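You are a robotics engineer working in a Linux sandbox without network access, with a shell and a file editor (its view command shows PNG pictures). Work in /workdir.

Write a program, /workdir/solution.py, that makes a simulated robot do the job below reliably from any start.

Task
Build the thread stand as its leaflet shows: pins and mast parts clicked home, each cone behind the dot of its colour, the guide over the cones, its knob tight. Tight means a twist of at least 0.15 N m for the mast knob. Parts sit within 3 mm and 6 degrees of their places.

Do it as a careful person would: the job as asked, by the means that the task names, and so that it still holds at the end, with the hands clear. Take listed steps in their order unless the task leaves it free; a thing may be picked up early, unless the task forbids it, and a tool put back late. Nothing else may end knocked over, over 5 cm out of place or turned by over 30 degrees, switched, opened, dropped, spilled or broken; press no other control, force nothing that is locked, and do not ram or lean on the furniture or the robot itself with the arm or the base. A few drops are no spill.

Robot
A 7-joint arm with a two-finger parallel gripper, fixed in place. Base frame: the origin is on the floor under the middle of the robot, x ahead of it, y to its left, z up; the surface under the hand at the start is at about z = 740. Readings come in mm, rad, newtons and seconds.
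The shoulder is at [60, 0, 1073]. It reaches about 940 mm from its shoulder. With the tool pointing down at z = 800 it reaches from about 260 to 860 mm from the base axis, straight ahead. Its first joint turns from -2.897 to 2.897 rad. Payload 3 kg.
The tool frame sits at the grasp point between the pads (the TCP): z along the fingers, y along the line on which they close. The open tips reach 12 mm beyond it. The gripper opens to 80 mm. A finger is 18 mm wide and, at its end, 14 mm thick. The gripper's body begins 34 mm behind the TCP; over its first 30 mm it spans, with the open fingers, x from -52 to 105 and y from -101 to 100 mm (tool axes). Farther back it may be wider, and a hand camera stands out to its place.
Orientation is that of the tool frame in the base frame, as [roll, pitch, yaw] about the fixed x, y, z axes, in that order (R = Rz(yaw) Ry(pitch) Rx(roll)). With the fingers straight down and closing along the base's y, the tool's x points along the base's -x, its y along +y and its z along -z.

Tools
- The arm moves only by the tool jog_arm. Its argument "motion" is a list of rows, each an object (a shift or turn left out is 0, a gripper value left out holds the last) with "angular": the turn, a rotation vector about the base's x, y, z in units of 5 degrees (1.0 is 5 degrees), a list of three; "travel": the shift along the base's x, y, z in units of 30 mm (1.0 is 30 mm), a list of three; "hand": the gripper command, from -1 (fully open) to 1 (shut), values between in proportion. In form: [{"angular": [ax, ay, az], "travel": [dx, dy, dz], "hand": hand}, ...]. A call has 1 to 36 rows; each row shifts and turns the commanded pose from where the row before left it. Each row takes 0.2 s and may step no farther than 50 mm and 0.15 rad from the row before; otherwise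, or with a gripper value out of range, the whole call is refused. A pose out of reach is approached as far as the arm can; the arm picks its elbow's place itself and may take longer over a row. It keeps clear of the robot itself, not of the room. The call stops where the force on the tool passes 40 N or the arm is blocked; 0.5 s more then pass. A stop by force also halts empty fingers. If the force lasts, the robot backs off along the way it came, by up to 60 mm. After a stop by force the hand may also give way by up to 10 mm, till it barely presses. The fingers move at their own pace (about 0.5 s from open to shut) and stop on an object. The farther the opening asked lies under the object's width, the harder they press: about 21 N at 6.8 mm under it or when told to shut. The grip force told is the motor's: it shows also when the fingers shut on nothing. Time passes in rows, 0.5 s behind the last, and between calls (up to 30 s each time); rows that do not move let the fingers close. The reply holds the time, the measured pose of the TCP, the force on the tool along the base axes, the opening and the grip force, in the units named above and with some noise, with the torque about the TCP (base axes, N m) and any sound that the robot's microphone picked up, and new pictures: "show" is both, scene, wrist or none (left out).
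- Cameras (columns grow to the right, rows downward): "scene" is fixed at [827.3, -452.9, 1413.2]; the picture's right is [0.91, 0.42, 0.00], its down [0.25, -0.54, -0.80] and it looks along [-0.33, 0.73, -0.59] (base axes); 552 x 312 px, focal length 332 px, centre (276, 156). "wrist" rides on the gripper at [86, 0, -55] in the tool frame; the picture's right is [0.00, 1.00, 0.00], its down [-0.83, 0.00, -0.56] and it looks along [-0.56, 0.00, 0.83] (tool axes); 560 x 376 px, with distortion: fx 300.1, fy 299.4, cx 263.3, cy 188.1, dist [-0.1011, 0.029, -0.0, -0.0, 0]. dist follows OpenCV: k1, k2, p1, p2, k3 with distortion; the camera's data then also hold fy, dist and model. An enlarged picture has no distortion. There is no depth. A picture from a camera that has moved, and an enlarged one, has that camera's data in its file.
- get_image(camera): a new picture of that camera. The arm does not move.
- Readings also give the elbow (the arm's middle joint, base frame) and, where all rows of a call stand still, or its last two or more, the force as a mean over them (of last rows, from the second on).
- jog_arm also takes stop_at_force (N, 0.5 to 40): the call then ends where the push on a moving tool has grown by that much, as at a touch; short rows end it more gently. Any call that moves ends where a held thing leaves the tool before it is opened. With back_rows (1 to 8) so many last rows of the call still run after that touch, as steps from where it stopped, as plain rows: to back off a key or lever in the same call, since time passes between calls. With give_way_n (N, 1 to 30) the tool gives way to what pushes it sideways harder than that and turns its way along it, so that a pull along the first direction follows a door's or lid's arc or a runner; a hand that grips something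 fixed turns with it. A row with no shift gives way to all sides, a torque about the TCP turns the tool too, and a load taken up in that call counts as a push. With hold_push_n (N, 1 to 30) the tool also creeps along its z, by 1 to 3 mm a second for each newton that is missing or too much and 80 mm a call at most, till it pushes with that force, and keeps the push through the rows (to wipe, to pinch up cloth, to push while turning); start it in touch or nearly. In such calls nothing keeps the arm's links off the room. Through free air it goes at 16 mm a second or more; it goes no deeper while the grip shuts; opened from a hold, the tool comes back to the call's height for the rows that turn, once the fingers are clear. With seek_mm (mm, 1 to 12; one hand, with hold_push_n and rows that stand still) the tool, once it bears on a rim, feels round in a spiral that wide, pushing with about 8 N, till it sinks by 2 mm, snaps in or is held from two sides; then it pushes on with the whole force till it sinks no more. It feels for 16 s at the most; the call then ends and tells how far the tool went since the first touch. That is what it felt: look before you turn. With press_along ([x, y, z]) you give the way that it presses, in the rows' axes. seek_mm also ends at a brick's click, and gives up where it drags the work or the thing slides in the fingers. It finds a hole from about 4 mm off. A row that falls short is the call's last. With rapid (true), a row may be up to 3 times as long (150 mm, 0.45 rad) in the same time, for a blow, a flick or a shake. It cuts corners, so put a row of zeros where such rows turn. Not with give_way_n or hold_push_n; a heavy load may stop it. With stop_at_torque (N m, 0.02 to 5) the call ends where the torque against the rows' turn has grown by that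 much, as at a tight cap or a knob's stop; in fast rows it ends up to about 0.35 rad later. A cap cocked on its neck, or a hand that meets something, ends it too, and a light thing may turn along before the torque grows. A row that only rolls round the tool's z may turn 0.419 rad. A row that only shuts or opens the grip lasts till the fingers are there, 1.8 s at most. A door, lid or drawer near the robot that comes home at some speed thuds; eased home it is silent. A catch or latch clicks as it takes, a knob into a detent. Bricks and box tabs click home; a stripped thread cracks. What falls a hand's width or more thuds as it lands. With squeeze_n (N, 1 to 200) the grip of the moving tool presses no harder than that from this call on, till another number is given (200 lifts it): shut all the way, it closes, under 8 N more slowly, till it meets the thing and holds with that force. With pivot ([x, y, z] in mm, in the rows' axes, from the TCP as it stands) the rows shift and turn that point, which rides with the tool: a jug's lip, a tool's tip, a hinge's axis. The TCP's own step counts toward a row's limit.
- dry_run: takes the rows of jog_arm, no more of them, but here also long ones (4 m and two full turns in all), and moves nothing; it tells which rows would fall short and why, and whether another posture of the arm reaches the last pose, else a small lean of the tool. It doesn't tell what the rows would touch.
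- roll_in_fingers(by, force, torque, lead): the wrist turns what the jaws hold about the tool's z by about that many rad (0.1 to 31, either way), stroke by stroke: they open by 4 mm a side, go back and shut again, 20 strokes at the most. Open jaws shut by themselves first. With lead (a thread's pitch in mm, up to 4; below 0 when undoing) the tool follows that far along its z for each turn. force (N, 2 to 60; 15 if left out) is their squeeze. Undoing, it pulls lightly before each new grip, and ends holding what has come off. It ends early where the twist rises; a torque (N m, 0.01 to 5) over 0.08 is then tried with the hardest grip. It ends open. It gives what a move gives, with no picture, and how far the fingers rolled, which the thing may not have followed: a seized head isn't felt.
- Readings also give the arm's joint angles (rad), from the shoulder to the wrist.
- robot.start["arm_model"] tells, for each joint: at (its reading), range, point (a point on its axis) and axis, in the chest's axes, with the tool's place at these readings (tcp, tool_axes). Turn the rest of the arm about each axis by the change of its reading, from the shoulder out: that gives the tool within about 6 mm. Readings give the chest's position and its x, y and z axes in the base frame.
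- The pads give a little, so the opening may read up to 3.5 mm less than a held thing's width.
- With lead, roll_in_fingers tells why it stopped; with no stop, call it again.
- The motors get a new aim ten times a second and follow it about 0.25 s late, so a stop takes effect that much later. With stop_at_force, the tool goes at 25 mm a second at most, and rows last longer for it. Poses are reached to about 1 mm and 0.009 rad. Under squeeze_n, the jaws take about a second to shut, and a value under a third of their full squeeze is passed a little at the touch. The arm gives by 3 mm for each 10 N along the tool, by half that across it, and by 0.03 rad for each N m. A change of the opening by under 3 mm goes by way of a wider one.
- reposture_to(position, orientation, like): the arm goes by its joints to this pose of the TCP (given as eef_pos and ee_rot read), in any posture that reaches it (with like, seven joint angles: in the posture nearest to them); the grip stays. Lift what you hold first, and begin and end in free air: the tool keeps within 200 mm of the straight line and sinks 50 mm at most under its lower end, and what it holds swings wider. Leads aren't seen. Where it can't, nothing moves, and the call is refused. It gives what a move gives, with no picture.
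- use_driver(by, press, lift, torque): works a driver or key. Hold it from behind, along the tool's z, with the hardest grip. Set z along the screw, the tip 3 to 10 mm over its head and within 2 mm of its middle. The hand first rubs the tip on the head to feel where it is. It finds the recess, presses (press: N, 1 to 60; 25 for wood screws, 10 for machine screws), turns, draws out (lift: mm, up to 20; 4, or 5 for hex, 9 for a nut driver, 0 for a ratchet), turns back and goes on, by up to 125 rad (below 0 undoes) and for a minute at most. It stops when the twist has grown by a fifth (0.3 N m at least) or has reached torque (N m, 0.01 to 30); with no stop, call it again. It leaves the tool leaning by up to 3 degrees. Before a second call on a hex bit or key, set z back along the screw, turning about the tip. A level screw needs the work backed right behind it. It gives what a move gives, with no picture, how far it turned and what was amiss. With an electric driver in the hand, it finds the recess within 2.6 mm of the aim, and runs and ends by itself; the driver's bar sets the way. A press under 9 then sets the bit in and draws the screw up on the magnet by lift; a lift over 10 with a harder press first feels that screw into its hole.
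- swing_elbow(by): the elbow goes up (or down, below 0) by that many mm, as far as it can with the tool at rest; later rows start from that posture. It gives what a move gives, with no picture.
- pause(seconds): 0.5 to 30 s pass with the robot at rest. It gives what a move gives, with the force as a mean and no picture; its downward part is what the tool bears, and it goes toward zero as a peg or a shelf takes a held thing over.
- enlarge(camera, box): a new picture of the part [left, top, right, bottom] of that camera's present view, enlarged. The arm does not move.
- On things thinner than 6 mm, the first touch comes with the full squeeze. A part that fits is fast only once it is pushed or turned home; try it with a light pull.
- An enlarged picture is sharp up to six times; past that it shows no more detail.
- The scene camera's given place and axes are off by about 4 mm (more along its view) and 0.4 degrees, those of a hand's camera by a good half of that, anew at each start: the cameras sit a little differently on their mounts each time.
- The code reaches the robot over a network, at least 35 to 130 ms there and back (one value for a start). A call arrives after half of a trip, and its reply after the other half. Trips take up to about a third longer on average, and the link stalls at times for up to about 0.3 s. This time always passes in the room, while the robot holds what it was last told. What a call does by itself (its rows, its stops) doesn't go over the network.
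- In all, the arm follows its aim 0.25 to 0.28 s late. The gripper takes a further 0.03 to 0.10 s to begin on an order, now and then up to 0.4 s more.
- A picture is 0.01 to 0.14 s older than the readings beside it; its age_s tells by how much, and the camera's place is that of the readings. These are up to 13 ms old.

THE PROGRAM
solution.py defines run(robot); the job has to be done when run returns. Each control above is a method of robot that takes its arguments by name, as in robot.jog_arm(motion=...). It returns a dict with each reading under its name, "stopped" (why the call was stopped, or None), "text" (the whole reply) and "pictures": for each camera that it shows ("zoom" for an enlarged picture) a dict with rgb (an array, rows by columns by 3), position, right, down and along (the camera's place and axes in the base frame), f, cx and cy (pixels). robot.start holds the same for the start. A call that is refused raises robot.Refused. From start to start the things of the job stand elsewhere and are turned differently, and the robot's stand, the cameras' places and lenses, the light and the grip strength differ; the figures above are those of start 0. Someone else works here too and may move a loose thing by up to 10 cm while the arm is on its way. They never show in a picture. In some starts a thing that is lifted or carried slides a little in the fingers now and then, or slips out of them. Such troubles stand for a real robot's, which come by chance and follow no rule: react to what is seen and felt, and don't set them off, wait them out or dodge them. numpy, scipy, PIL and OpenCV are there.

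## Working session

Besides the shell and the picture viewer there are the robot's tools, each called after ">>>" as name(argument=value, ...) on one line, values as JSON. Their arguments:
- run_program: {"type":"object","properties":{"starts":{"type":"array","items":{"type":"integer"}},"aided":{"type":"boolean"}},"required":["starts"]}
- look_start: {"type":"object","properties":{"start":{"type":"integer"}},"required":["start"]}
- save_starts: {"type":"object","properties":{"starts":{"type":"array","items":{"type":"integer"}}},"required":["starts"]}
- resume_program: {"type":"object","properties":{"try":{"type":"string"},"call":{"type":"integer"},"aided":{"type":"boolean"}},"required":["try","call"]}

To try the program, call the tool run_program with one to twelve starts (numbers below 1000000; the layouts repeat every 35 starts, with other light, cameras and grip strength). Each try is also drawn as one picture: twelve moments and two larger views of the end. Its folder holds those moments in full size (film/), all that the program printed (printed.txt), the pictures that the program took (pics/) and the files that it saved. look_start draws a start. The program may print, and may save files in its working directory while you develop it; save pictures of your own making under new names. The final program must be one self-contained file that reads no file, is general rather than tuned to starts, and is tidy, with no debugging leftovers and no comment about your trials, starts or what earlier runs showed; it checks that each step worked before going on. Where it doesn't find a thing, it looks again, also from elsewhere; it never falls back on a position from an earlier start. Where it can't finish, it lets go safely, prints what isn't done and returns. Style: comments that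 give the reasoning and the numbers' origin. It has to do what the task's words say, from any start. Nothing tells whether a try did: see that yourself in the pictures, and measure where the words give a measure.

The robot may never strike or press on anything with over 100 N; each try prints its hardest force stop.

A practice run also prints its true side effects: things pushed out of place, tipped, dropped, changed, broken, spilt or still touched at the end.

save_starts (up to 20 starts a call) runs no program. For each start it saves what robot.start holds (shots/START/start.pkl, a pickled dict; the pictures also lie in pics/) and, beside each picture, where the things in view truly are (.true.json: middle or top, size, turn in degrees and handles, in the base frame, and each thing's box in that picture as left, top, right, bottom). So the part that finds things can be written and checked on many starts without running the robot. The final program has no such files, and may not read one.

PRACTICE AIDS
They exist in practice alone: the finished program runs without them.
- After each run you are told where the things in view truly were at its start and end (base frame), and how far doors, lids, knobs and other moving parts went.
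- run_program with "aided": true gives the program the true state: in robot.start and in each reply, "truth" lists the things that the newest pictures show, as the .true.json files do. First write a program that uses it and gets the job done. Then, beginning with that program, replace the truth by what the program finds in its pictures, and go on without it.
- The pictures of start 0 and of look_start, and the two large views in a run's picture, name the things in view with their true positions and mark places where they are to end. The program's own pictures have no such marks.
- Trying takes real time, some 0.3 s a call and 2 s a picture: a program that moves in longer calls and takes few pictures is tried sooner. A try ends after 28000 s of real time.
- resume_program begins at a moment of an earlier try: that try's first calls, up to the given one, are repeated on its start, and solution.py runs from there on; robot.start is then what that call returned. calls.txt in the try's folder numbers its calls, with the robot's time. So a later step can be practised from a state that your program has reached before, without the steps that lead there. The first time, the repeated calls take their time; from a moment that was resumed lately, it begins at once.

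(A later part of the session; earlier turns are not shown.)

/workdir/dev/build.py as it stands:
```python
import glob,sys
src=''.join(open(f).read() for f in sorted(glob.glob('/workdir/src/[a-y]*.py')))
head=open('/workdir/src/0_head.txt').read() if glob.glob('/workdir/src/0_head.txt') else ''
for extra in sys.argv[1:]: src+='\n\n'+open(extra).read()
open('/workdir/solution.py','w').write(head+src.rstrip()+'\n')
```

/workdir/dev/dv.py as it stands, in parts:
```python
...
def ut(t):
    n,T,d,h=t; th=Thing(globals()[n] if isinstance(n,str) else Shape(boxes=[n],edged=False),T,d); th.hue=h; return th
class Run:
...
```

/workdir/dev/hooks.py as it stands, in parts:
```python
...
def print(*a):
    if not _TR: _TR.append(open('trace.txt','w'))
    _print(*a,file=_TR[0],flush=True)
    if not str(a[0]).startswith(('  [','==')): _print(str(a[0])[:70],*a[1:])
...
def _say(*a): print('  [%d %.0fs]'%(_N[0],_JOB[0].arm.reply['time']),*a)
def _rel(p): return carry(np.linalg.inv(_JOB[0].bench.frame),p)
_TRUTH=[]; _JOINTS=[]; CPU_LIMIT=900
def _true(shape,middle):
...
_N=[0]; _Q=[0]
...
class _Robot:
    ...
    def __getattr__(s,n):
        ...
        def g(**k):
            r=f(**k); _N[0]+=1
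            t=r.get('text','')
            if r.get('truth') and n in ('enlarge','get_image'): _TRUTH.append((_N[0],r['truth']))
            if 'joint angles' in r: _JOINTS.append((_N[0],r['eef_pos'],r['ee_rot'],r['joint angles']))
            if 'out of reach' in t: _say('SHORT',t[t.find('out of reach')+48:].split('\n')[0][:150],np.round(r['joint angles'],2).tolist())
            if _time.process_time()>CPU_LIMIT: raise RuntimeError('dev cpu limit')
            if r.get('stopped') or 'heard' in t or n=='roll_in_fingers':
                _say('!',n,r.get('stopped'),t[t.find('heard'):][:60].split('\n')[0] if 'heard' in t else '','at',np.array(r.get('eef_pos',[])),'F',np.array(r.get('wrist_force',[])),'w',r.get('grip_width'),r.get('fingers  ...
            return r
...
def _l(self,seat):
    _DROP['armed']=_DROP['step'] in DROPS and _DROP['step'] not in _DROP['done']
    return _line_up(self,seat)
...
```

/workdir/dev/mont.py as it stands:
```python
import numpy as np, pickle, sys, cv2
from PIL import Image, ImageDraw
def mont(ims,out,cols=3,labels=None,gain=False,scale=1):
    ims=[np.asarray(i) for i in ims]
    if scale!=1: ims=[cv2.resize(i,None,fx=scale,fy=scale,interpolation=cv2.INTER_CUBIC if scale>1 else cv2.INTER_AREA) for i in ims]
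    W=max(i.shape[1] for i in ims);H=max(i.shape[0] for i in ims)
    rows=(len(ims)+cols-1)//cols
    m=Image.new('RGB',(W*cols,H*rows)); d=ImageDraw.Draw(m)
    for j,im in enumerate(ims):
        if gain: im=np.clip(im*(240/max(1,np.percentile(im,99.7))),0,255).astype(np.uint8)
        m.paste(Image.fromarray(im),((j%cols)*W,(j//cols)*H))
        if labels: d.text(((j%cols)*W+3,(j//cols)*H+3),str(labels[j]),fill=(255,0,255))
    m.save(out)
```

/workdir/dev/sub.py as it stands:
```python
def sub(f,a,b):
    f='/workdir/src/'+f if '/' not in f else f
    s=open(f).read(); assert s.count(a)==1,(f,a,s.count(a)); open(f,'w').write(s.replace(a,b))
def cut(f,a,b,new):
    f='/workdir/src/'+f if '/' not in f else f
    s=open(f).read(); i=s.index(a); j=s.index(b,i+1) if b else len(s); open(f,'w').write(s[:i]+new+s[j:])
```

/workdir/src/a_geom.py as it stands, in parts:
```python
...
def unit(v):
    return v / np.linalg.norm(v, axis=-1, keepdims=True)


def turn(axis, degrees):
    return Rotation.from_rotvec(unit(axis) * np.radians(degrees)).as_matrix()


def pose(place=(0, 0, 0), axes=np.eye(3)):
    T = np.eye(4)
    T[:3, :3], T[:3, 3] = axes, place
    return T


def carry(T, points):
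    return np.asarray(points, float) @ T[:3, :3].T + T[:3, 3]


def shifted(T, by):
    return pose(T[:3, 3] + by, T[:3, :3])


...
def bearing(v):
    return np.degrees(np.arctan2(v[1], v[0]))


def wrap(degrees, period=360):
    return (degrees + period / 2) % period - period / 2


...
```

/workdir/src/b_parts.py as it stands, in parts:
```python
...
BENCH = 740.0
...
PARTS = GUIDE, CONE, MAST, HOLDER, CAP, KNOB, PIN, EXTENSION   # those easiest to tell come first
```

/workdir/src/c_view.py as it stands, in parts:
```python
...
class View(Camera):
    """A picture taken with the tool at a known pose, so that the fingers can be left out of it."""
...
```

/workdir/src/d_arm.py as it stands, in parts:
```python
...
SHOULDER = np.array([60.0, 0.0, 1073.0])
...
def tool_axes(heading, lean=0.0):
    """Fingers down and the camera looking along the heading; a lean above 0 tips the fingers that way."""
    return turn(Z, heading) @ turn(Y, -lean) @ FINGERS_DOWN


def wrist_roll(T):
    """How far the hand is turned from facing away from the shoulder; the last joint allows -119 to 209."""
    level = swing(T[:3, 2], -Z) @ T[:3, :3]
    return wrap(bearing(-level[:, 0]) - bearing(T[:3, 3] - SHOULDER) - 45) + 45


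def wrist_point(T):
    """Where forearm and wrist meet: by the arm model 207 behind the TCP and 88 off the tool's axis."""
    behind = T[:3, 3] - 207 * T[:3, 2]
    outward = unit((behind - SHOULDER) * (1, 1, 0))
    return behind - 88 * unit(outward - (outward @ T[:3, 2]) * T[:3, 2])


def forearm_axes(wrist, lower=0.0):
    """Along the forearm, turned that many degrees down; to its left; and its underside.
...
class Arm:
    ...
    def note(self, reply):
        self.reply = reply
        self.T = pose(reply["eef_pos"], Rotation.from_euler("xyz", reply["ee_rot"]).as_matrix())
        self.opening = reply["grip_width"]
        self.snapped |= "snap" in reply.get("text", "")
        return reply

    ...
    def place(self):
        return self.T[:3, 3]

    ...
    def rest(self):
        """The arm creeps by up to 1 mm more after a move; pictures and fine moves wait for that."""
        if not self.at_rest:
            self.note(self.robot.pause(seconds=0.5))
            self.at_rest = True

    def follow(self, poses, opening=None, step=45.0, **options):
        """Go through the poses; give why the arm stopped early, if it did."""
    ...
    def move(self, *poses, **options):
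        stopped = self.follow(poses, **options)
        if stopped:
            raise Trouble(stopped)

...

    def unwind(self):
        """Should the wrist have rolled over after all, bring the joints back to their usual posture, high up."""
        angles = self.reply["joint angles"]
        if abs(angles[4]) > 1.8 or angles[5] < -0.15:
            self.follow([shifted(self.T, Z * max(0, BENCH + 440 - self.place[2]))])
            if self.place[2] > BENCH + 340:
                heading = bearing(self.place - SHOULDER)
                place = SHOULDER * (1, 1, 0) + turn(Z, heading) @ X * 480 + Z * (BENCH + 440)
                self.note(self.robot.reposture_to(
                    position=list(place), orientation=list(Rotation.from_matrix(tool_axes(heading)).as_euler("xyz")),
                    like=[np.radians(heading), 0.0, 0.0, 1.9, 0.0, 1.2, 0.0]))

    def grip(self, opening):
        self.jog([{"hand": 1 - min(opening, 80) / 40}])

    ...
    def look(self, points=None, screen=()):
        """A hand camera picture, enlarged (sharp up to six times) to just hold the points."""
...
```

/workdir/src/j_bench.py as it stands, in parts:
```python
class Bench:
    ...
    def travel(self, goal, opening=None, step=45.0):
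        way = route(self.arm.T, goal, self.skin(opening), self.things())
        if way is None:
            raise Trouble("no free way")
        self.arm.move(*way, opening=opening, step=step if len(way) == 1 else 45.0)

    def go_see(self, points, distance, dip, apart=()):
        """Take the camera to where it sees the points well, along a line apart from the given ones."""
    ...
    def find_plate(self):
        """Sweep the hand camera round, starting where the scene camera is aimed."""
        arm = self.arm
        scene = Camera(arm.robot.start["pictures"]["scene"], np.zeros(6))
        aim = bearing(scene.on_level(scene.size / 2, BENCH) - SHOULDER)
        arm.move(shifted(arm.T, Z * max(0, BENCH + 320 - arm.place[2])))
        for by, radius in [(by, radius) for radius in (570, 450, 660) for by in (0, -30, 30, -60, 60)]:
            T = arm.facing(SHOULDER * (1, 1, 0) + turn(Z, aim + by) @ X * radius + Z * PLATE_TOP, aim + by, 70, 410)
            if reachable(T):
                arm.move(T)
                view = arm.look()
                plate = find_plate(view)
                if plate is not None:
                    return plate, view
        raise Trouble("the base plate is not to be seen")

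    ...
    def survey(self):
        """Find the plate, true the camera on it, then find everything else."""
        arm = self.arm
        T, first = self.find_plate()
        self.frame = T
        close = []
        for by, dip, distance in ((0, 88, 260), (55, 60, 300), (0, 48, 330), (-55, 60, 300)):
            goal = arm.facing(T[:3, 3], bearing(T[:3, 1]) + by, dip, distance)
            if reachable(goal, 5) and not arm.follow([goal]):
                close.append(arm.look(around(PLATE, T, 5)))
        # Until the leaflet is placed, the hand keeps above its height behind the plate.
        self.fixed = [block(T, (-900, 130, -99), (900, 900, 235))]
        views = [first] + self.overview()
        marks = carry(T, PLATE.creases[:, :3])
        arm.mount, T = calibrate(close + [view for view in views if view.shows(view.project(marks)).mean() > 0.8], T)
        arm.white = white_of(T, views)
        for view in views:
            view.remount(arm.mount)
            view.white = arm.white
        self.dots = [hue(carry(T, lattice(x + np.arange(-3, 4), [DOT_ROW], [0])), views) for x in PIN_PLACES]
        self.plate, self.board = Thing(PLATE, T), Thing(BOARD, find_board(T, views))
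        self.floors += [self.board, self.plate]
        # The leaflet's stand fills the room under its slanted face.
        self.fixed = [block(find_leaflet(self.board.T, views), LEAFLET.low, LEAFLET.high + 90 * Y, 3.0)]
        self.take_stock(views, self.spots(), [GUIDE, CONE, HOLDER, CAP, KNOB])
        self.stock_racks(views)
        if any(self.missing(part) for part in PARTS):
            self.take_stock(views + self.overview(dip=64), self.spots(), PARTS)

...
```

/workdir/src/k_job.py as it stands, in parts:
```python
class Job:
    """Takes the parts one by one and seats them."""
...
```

View /workdir/pics/a.png

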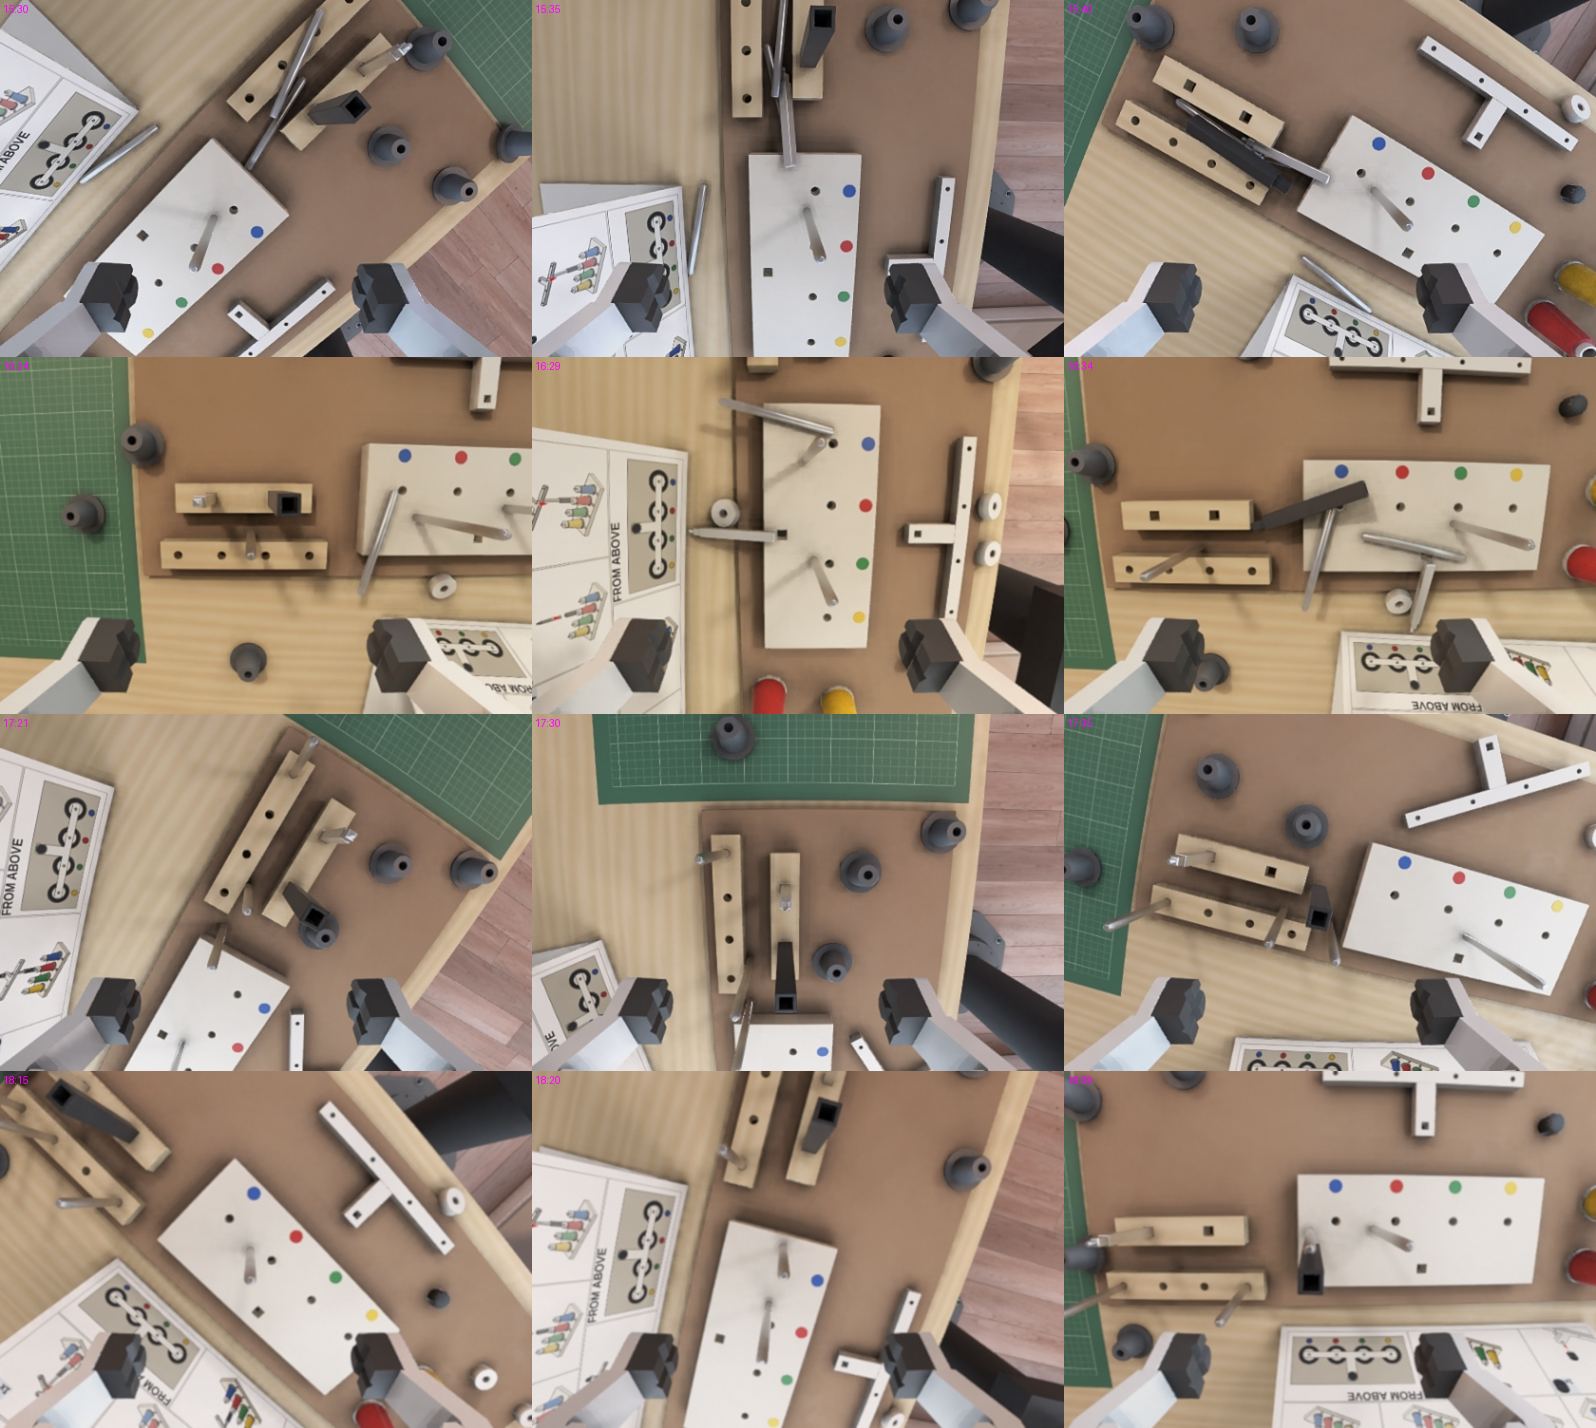

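```bash
cd /workdir; export OMP_NUM_THREADS=1; cat > /tmp/a.py <<'EOF'
exec(open('/workdir/dev/dv.py').read())
def swivel(q,T):
    R=turn(Z,np.degrees(q[0]))@turn(Y,np.degrees(q[1]))@turn(Z,np.degrees(q[2]))
    e=R@np.array([82.5,0,316]); R=R@turn(Y,np.degrees(q[3])); w=e+R@np.array([-82.5,0,384])
    u=unit(w); up=unit(Z-u[2]*u); return np.degrees(np.arctan2(e@np.cross(up,u),e@up)),w+SHOULDER
for s in 15,16,17,18:
    R=Run(f'019_start{s}'); rows=[]
    for n,p,r,q in R.joints:
        T=pose(p,Rotation.from_euler('xyz',r).as_matrix()); sw,w=swivel(q,T)
        rows.append((n,sw,np.degrees(q[0])-bearing(w-SHOULDER),np.linalg.norm(w-wrist_point(T)),*q,np.hypot(*(w-SHOULDER)[:2]),w[2]))
    A=np.array(rows)[:-10]; print(s,'swivel',np.percentile(A[:,1],[0,10,50,90,100]),'q1-b',np.percentile(A[:,2],[0,10,50,90,100]),'werr',np.percentile(A[:,3],[50,90,100]),'q5',np.percentile(A[:,8],[0,100]),'q6',A[:,9].min())
    if s in (16,18): 
        last=None
        for a in A[:28]:
            if last is None or abs(a[4:11]-last).max()>.02: print(a.round(2))
            last=a[4:11]
EOF
python3 /tmp/a.py
```

```text
15 swivel [-44.88 -40.86 -19.05  -0.73  33.9 ] q1-b [-61.78 -38.49 -20.38  -1.14  17.81] werr [19.6  30.04 53.16] q5 [-1.05  0.46] q6 0.634
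16 swivel [-28.16  -1.39   7.33  27.63  33.66] q1-b [-11.32   4.01  16.66  37.71  76.97] werr [10.27 26.31 38.26] q5 [-0.57  0.75] q6 0.532
[   1.    -28.16   57.53   33.69    0.23   -0.58   -0.83    2.48   -0.47    1.12   -0.3   335.27 1266.84]
[   2.     -0.09   43.64    0.37    0.45   -0.     -0.76    2.     -0.      1.4     0.    465.92 1306.04]
[   5.     19.99   34.23    8.33    0.26    0.53   -0.73    1.79    0.1     1.46   -0.52  562.11 1163.14]
[   8.     -1.51   43.7     8.26    0.18   -0.04   -0.76    2.36   -0.14    0.82   -1.44  409.09 1186.23]
[  11.    -15.86   37.71   20.38   -0.06   -0.46   -0.61    2.75   -0.28    0.68   -0.41  285.94 1176.61]
[  14.     -3.32   21.45    2.16   -0.04   -0.16   -0.36    2.49   -0.03    0.86    0.59  368.65 1189.69]
[  17.     -7.43   21.84    0.55    0.02   -0.35   -0.33    2.39    0.09    1.45    0.48  354.19 1288.06]
[  20.     -0.32    1.1     9.02    0.31   -0.29   -0.02    2.35    0.21    1.44    0.49  367.2  1289.91]
[  23.      1.4     3.3     9.51    0.23    0.33   -0.07    1.6     0.28    1.55    0.63  569.23 1286.7 ]
[  26.      5.61   15.48   14.32    0.03    0.3    -0.32    1.68    0.38    1.51    0.67  554.22 1282.41]
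[  29.     15.53   13.83   13.4    -0.36    0.68   -0.41    1.1     0.48    1.76    0.57  649.94 1287.36]
[  32.     21.89   17.24   13.21   -0.37    0.78   -0.54    1.09    0.38    1.37    0.72  663.86 1243.34]
[  35.     22.86   20.28   20.77   -0.76    0.71   -0.6     1.14    0.75    1.61    1.02  648.51 1275.4 ]
[  38.     -2.02   34.31   13.93   -0.3    -0.06   -0.58    2.14    0.39    1.23    1.06  441.78 1274.5 ]
[  41.     10.25   19.58    8.83   -0.32    0.44   -0.42    1.69    0.16    1.19   -0.26  574.96 1208.16]
17 swivel [-25.38  -9.07   3.18  11.38  34.95] q1-b [-59.04  -8.93   2.8   14.38  23.12] werr [ 4.65 14.   36.66] q5 [-0.62  0.69] q6 0.613
18 swivel [-54.63 -34.13  41.88  81.81  87.34] q1-b [-148.8  -138.09 -103.71  -33.68    1.84] werr [41.34 59.78 77.85] q5 [-1.02  1.49] q6 0.663
[   1.     -0.35    1.84    0.76   -1.17   -0.18   -0.03    2.31   -0.01    1.02   -1.19  393.44 1266.4 ]
[   2.      0.42  -33.31    1.     -0.79   -0.01    0.58    2.      0.      1.4    -0.    463.49 1308.12]
[   5.    -17.25  -24.6    22.23   -0.65    0.59    0.55    1.64   -0.35    1.57    0.01  594.48 1157.51]
[   8.     -1.25  -39.51    6.46   -1.06    0.03    0.7     2.32   -0.13    0.82   -1.24  422.65 1177.18]
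[  11.     15.63  -41.25   30.77   -0.97   -0.42    0.68    2.74    0.51    0.66   -0.71  294.82 1167.3 ]
[  14.      6.83  -69.76   13.38   -1.36   -0.12    1.19    2.4     0.22    0.86    0.64  399.21 1180.76]
[  17.     19.11  -61.58   31.39   -1.13   -0.36    0.95    2.29    0.5     1.49    0.37  393.55 1279.22]
[  20.     11.24  -87.19   22.36   -1.06   -0.18    1.44    2.09    0.41    1.46    0.48  453.95 1278.53]
[  23.     42.44 -148.8    28.89   -2.28   -0.86    2.12    1.13    0.91    1.86    0.52  648.48 1278.99]
[  26.     41.89 -140.09   34.85   -2.47   -0.78    2.02    1.35    0.85    1.83    0.37  616.93 1279.37]
[  29.     75.53 -142.17   38.37   -2.86   -1.17    1.58    1.14    1.37    2.1     0.42  646.45 1282.65]
[  31.     72.86 -142.08   38.53   -2.86   -1.14    1.62    1.14    1.35    2.08    0.47  646.23 1281.43]
[  32.     79.35 -143.7    39.46   -2.86   -1.21    1.54    1.09    1.32    2.09    0.13  651.47 1283.4 ]
[  35.     79.4  -143.     39.97   -2.86   -1.21    1.54    1.12    1.31    2.07    0.09  649.26 1282.58]
[  36.     76.96 -142.67   39.49   -2.86   -1.19    1.57    1.12    1.27    2.04    0.08  648.38 1281.97]
[  37.     76.76 -141.1    40.82   -2.85   -1.18    1.56    1.17    1.26    2.04    0.07  642.74 1282.03]
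```

```bash
cd /workdir; export OMP_NUM_THREADS=1; cat > /tmp/e.py <<'EOF'
exec(open('/workdir/dev/sub.py').read())
cut('d_arm.py','    def unwind(self):','    def grip(self, opening)','''    def tidy_posture(self):
        """Move by move the elbow drifts sideways and the shoulder winds up, till a joint is at its stop."""
        outward, left, _ = forearm_axes(wrist_point(self.T))
        if abs((self.reply["elbow"] - SHOULDER) @ left) > 60:
            self.at_rest = False
            self.note(self.robot.swing_elbow(by=150))
        first, second = np.degrees(self.reply["joint angles"][:2])
        # With the upper arm upright, the first and third joints turn against each other and the hand stays put.
        if abs(wrap(first - bearing(outward))) > 35 and abs(second) < 12:
            self.reposture(self.T)

    def unwind(self):
        """Should the wrist or the shoulder have rolled over after all, set them right, high above the bench."""
        first, _, _, _, fifth, sixth, _ = np.degrees(self.reply["joint angles"])
        heading = bearing(self.place - SHOULDER)
        if abs(wrap(first - heading)) > 100 or abs(fifth) > 100 or sixth < -10:
            self.follow([shifted(self.T, Z * max(0, BENCH + 440 - self.place[2]))])
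            if self.place[2] > BENCH + 340:
                self.reposture(pose(SHOULDER + turn(Z, heading) @ (520, 0, 100), tool_axes(heading)))

    def reposture(self, T):
        """Go there by the joints, to the posture with the elbow up and the wrist unrolled."""
        usual = np.radians([bearing(wrist_point(T) - SHOULDER), 0, 0, 115, 0, 70, -wrist_roll(T)])
        self.at_rest = False
        self.note(self.robot.reposture_to(position=list(T[:3, 3]), like=list(usual),
                                          orientation=list(Rotation.from_matrix(T[:3, :3]).as_euler("xyz"))))

''')
sub('j_bench.py','''else 45.0)
''','''else 45.0)
        self.arm.tidy_posture()
''')
sub('j_bench.py','''                arm.move(T)
                view = arm.look()
''','''                arm.move(T)
                arm.tidy_posture()
                view = arm.look()
''')
sub('j_bench.py','''                close.append(''','''                arm.tidy_posture()
                close.append(''')
H='/workdir/dev/hooks.py'
sub(H,"""            if 'out of reach' in t""","""            if n in ('swing_elbow','reposture_to') and _VERB: _say(n,'%.1fs'%(r['time']-_JOB[0].arm.reply['time']),np.array(r['eef_pos'])-_JOB[0].arm.place,np.round(_JOINTS[-2][3],2).tolist(),np.round(r['joint angles'],2).tolist())
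            if 'out of reach' in t""")
sub(H,"_TRUTH=[];","_VERB=False; _TRUTH=[];")
EOF
python3 /tmp/e.py; cat > /tmp/r3.py <<'EOF'
_VERB=True
class Done(Exception): pass
def calibrate(*a): raise Done
def run(robot):
    robot=_Robot(robot); j=Job(robot); b=j.bench; arm=j.arm
    try:
        arm.look=lambda *a,_l=arm.look: _l(*a) if _N[0]<8 else arm.rest() or View(arm.first[1],arm.mount)
        b.survey()
    except Done:
        rng=np.random.default_rng(1)
        for k in range(14):
            try: b.go_see(carry(b.frame,[(rng.uniform(-420,450),rng.uniform(-200,120),0)]),270,64,[rng.normal(size=3)-Z*2])
            except Trouble as t: print('trouble',t)
    except Exception: print('CRASH',traceback.format_exc())
    pickle.dump(dict(joints=_JOINTS),open('log.pkl','wb'))
EOF
python3 dev/build.py dev/hooks.py /tmp/r3.py; python3 -c "import solution"
```

```text
(no output)
```

>>> run_program(starts=[18,15], aided=true)

```text
start 18: the program ran to its end; ended at 88 s after 45 calls; force stops 0; side effects: none; picture: runs/020_start18/film.png
truly, at the start (base frame, mm): cone holder middle [391.0, -394.0, 766.0], turned 140.0 degrees; yellow thread cone middle [542.0, 108.0, 786.0], turned -90.0 degrees; spool cap middle [465.0, 269.0, 755.0], turned 177.0 degrees; cone holder middle [606.0, -535.0, 764.0], turned -154.0 degrees; green thread cone middle [627.0, 198.0, 786.0], turned -90.0 degrees; spool cap middle [475.0, 169.0, 755.0], turned 73.0 degrees; cone holder middle [422.0, -519.0, 766.0], turned -40.0 degrees; red thread cone middle [623.0, 99.0, 786.0], turned 56.0 degrees; spool cap middle [363.0, -53.0, 751.0], turned 51.0 degrees; cone holder middle [726.0, -491.0, 757.0], turned 36.0 degrees; blue thread cone middle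 [542.0, 198.0, 786.0], turned -90.0 degrees; spool cap middle [349.0, 202.0, 746.0], turned -6.0 degrees; thread guide middle [435.0, -127.0, 756.0], turned -90.0 degrees; spool pin middle [640.0, -327.0, 810.0], turned -90.0 degrees; spool pin middle [640.0, -377.0, 810.0], turned -90.0 degrees; spool pin middle [640.0, -427.0, 810.0], turned -90.0 degrees
truly, at the end (base frame, mm): cone holder middle [391.0, -394.0, 766.0], turned 140.0 degrees; yellow thread cone middle [542.0, 108.0, 786.0], turned -90.0 degrees; spool cap middle [465.0, 269.0, 755.0], turned 177.0 degrees; cone holder middle [606.0, -535.0, 764.0], turned -154.0 degrees; green thread cone middle [627.0, 198.0, 786.0], turned -90.0 degrees; spool cap middle [475.0, 169.0, 755.0], turned 73.0 degrees; cone holder middle [422.0, -519.0, 766.0], turned -40.0 degrees; red thread cone middle [623.0, 99.0, 786.0], turned 56.0 degrees; spool cap middle [363.0, -53.0, 751.0], turned 51.0 degrees; cone holder middle [726.0, -491.0, 757.0], turned 36.0 degrees; blue thread cone middle [542.0, 198.0, 786.0], turned -90.0 degrees; spool cap middle [349.0, 202.0, 746.0], turned -6.0 degrees; thread guide middle [435.0, -127.0, 756.0], turned -90.0 degrees; spool pin middle [640.0, -327.0, 810.0], turned -90.0 degrees; spool pin middle [640.0, -377.0, 810.0], turned -90.0 degrees; spool pin middle [640.0, -427.0, 810.0], turned -90.0 degrees

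start 15: the program ran to its end; ended at 93 s after 44 calls; force stops 0; side effects: none; picture: runs/020_start15/film.png
truly, at the start (base frame, mm): cone holder middle [736.0, 91.0, 766.0], turned 22.0 degrees; yellow thread cone middle [413.0, 495.0, 786.0], turned -45.0 degrees; spool cap middle [271.0, 592.0, 753.0], turned 12.0 degrees; cone holder middle [743.0, -78.0, 764.0], turned 4.0 degrees; green thread cone middle [409.0, 619.0, 786.0], turned -45.0 degrees; spool cap middle [291.0, 410.0, 755.0], turned 172.0 degrees; cone holder middle [688.0, 4.0, 766.0], turned -139.0 degrees; red thread cone middle [462.0, 541.0, 786.0], turned 143.0 degrees; spool cap middle [387.0, 270.0, 752.0], turned -158.0 degrees; cone holder middle [851.0, 53.0, 766.0], turned 67.0 degrees; blue thread cone middle [352.0, 533.0, 786.0], turned 123.0 degrees; spool cap middle [184.0, 504.0, 754.0], turned 46.0 degrees; thread guide middle [503.0, 253.0, 756.0], turned -45.0 degrees; spool pin middle [790.0, 257.0, 810.0], turned -45.0 degrees; spool pin middle [825.0, 221.0, 810.0], turned -45.0 degrees; spool pin middle [861.0, 186.0, 810.0], turned -45.0 degrees
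truly, at the end (base frame, mm): yellow thread cone middle [413.0, 495.0, 786.0], turned -45.0 degrees; spool cap middle [271.0, 592.0, 753.0], turned 12.0 degrees; green thread cone middle [409.0, 619.0, 786.0], turned -45.0 degrees; spool cap middle [291.0, 410.0, 755.0], turned 172.0 degrees; red thread cone middle [462.0, 541.0, 786.0], turned 143.0 degrees; spool cap middle [387.0, 270.0, 752.0], turned -158.0 degrees; blue thread cone middle [352.0, 533.0, 786.0], turned 123.0 degrees; spool cap middle [184.0, 504.0, 754.0], turned 46.0 degrees; thread guide middle [503.0, 253.0, 756.0], turned -45.0 degrees; mast knob middle [406.0, 375.0, 757.0], turned -45.0 degrees; thread stand base middle [604.0, 354.0, 761.0], turned -45.0 degrees; brown parts board middle [565.0, 315.0, 755.0], turned -45.0 degrees; thread stand leaflet middle [700.0, 605.0, 873.0], turned -46.0 degrees
```

```bash
cd /workdir; export OMP_NUM_THREADS=1; cat runs/020_start18/trace.txt runs/020_start15/trace.txt | cut -c1-200; sed -i 's/for s in 15,16,17,18:/for s in 15,18:/; s/019_start/020_start/; s/if s in (16,18)/if 0/; s/\[:-10\]//' /tmp/a.py; python3 /tmp/a.py
```

```text
  [6 7s] swing_elbow 1.1s [-0.2 -0.4  0.6] [-0.65, 0.59, 0.55, 1.64, -0.35, 1.57, 0.02] [-0.52, 0.55, 0.39, 1.65, -0.27, 1.55, -0.04]
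  [6 7s] SHORT row 1 [-0.52, 0.55, 0.39, 1.65, -0.27, 1.55, -0.04]
  [14 18s] reposture_to 2.1s [-0.2 -0.2 -0.3] [-0.9, -0.06, 0.74, 2.4, 0.12, 0.84, 0.72] [-0.26, -0.05, 0.09, 2.4, 0.07, 0.84, 0.75]
  [32 54s] swing_elbow 1.0s [ 0.2 -0.2 -0.1] [0.04, 0.54, 0.62, 1.76, -0.37, 0.96, -0.76] [0.16, 0.5, 0.48, 1.77, -0.28, 0.94, -0.81]
  [32 54s] SHORT row 1 [0.16, 0.5, 0.48, 1.77, -0.28, 0.94, -0.81]
15 swivel [-18.89 -14.5   -7.64   0.04   2.04] q1-b [-31.99 -25.78 -13.54  -1.55  17.82] werr [ 5.22 14.89 19.67] q5 [-0.37  0.43] q6 0.641
18 swivel [-17.19  -6.77   0.27   7.86   9.7 ] q1-b [-42.9  -27.22  -3.78   6.32   9.64] werr [ 7.03 16.39 22.01] q5 [-0.35  0.38] q6 0.635
```

```bash
cd /workdir; export OMP_NUM_THREADS=1; cat > /tmp/a.py <<'EOF'
exec(open('/workdir/dev/dv.py').read())
for s in 15,16,17,18:
    R=Run(f'019_start{s}'); rel=lambda p:carry(np.linalg.inv(R.frame),p).round().tolist()
    for i,e in enumerate(R.log):
        if e.get('at') is None: continue
        seen={}
        for n,tr in R.truth:
            if e['n']-7<=n<=e['n']:
                for t in tr:
                    if any(k in t['name'] for k in('pin','black mast','extension')) and 'rack' not in t['name']: seen[tuple(t['centre'])]=t
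        kn=[ut(t) for t in e['known']]
        print(s,i,e['shape'],[(t['name'][-4:],rel(t['centre']),t['yaw'],t['tilt']) for t in seen.values() if not any(k.shape in PARTS and np.linalg.norm(k.middle-t['centre'])<8 for k in kn)])
print(len(tr),t)
EOF
python3 /tmp/a.py
```

```text
15 11 PIN [(' pin', [41.0, 39.0, 59.0], -17.0, 0)]
15 20 PIN [(' pin', [41.0, 39.0, 59.0], -17.0, 0), (' pin', [258.0, 66.0, -2.0], -108.0, 90)]
15 25 PIN [(' pin', [40.0, 145.0, -30.0], 33.0, 90), (' pin', [258.0, 66.0, -2.0], -108.0, 90), (' pin', [74.0, 10.0, 59.0], -55.0, 0)]
15 30 PIN [(' pin', [40.0, 145.0, -30.0], 33.0, 90), (' pin', [258.0, 65.0, -2.0], -114.0, 90), (' pin', [74.0, 10.0, 59.0], -55.0, 0)]
15 35 EXTENSION [(' pin', [40.0, 145.0, -30.0], 33.0, 90), (' pin', [261.0, 40.0, -17.0], 48.0, 95), (' pin', [74.0, 10.0, 59.0], -55.0, 0)]
15 40 MAST [(' pin', [40.0, 145.0, -30.0], 33.0, 90), (' pin', [260.0, 39.0, -17.0], 47.0, 95), (' pin', [74.0, 10.0, 59.0], -55.0, 0)]
16 9 PIN [(' pin', [-25.0, 23.0, 55.0], -44.0, 0)]
16 14 PIN [(' pin', [-25.0, 23.0, 55.0], -44.0, 0), (' pin', [85.0, 34.0, 55.0], -79.0, 0)]
16 19 PIN [(' pin', [-25.0, 23.0, 55.0], -44.0, 0), (' pin', [85.0, 34.0, 55.0], -79.0, 0), (' pin', [129.0, 65.0, -2.0], -104.0, 90)]
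16 24 PIN [(' pin', [-25.0, 23.0, 55.0], -44.0, 0), (' pin', [85.0, 34.0, 55.0], -79.0, 0), (' pin', [129.0, 65.0, -2.0], -104.0, 90)]
16 29 EXTENSION [(' pin', [-25.0, 23.0, 55.0], -44.0, 0), (' pin', [85.0, 34.0, 55.0], -79.0, 0), (' pin', [129.0, 65.0, -2.0], -104.0, 90)]
16 34 MAST [(' pin', [-25.0, 23.0, 55.0], -44.0, 0), (' pin', [19.0, 49.0, -1.0], -12.0, 90), (' pin', [127.0, 65.0, -2.0], -104.0, 90)]
17 9 PIN [(' pin', [-0.0, 21.0, 63.0], -25.0, 0)]
17 16 PIN [(' pin', [-0.0, 21.0, 63.0], -25.0, 0), (' pin', [158.0, 51.0, 39.0], -40.0, 0)]
17 21 PIN [(' pin', [-0.0, 21.0, 63.0], -25.0, 0), (' pin', [158.0, 51.0, 39.0], -40.0, 0), (' pin', [214.0, 49.0, 39.0], -40.0, 0)]
17 30 EXTENSION [(' pin', [-0.0, 21.0, 63.0], -25.0, 0), (' pin', [158.0, 51.0, 39.0], -40.0, 0), (' pin', [214.0, 49.0, 39.0], -40.0, 0), (' pin', [348.0, 70.0, 39.0], -56.0, 0)]
17 35 MAST [(' pin', [-0.0, 21.0, 63.0], -25.0, 0), (' pin', [158.0, 51.0, 39.0], -40.0, 0), (' pin', [214.0, 49.0, 39.0], -40.0, 0), (' pin', [348.0, 70.0, 39.0], -56.0, 0)]
18 15 PIN [(' pin', [198.0, 70.0, 41.0], -101.0, 0), (' pin', [56.0, 4.0, 65.0], -81.0, 0)]
18 20 PIN [(' pin', [198.0, 70.0, 41.0], -101.0, 0), (' pin', [56.0, 4.0, 65.0], -81.0, 0), (' pin', [125.0, 6.0, 65.0], -77.0, 0)]
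18 39 MAST [(' pin', [198.0, 70.0, 41.0], -101.0, 0), (' pin', [56.0, 4.0, 65.0], -81.0, 0), (' pin', [125.0, 6.0, 65.0], -77.0, 0)]
16 {'name': 'spool pin', 'centre': [575.0, -254.0, 834.0], 'size': [9.0, 9.0, 123.0], 'yaw': -77.0, 'tilt': 0, 'foot_top_z': [773.0, 896.0]}
```

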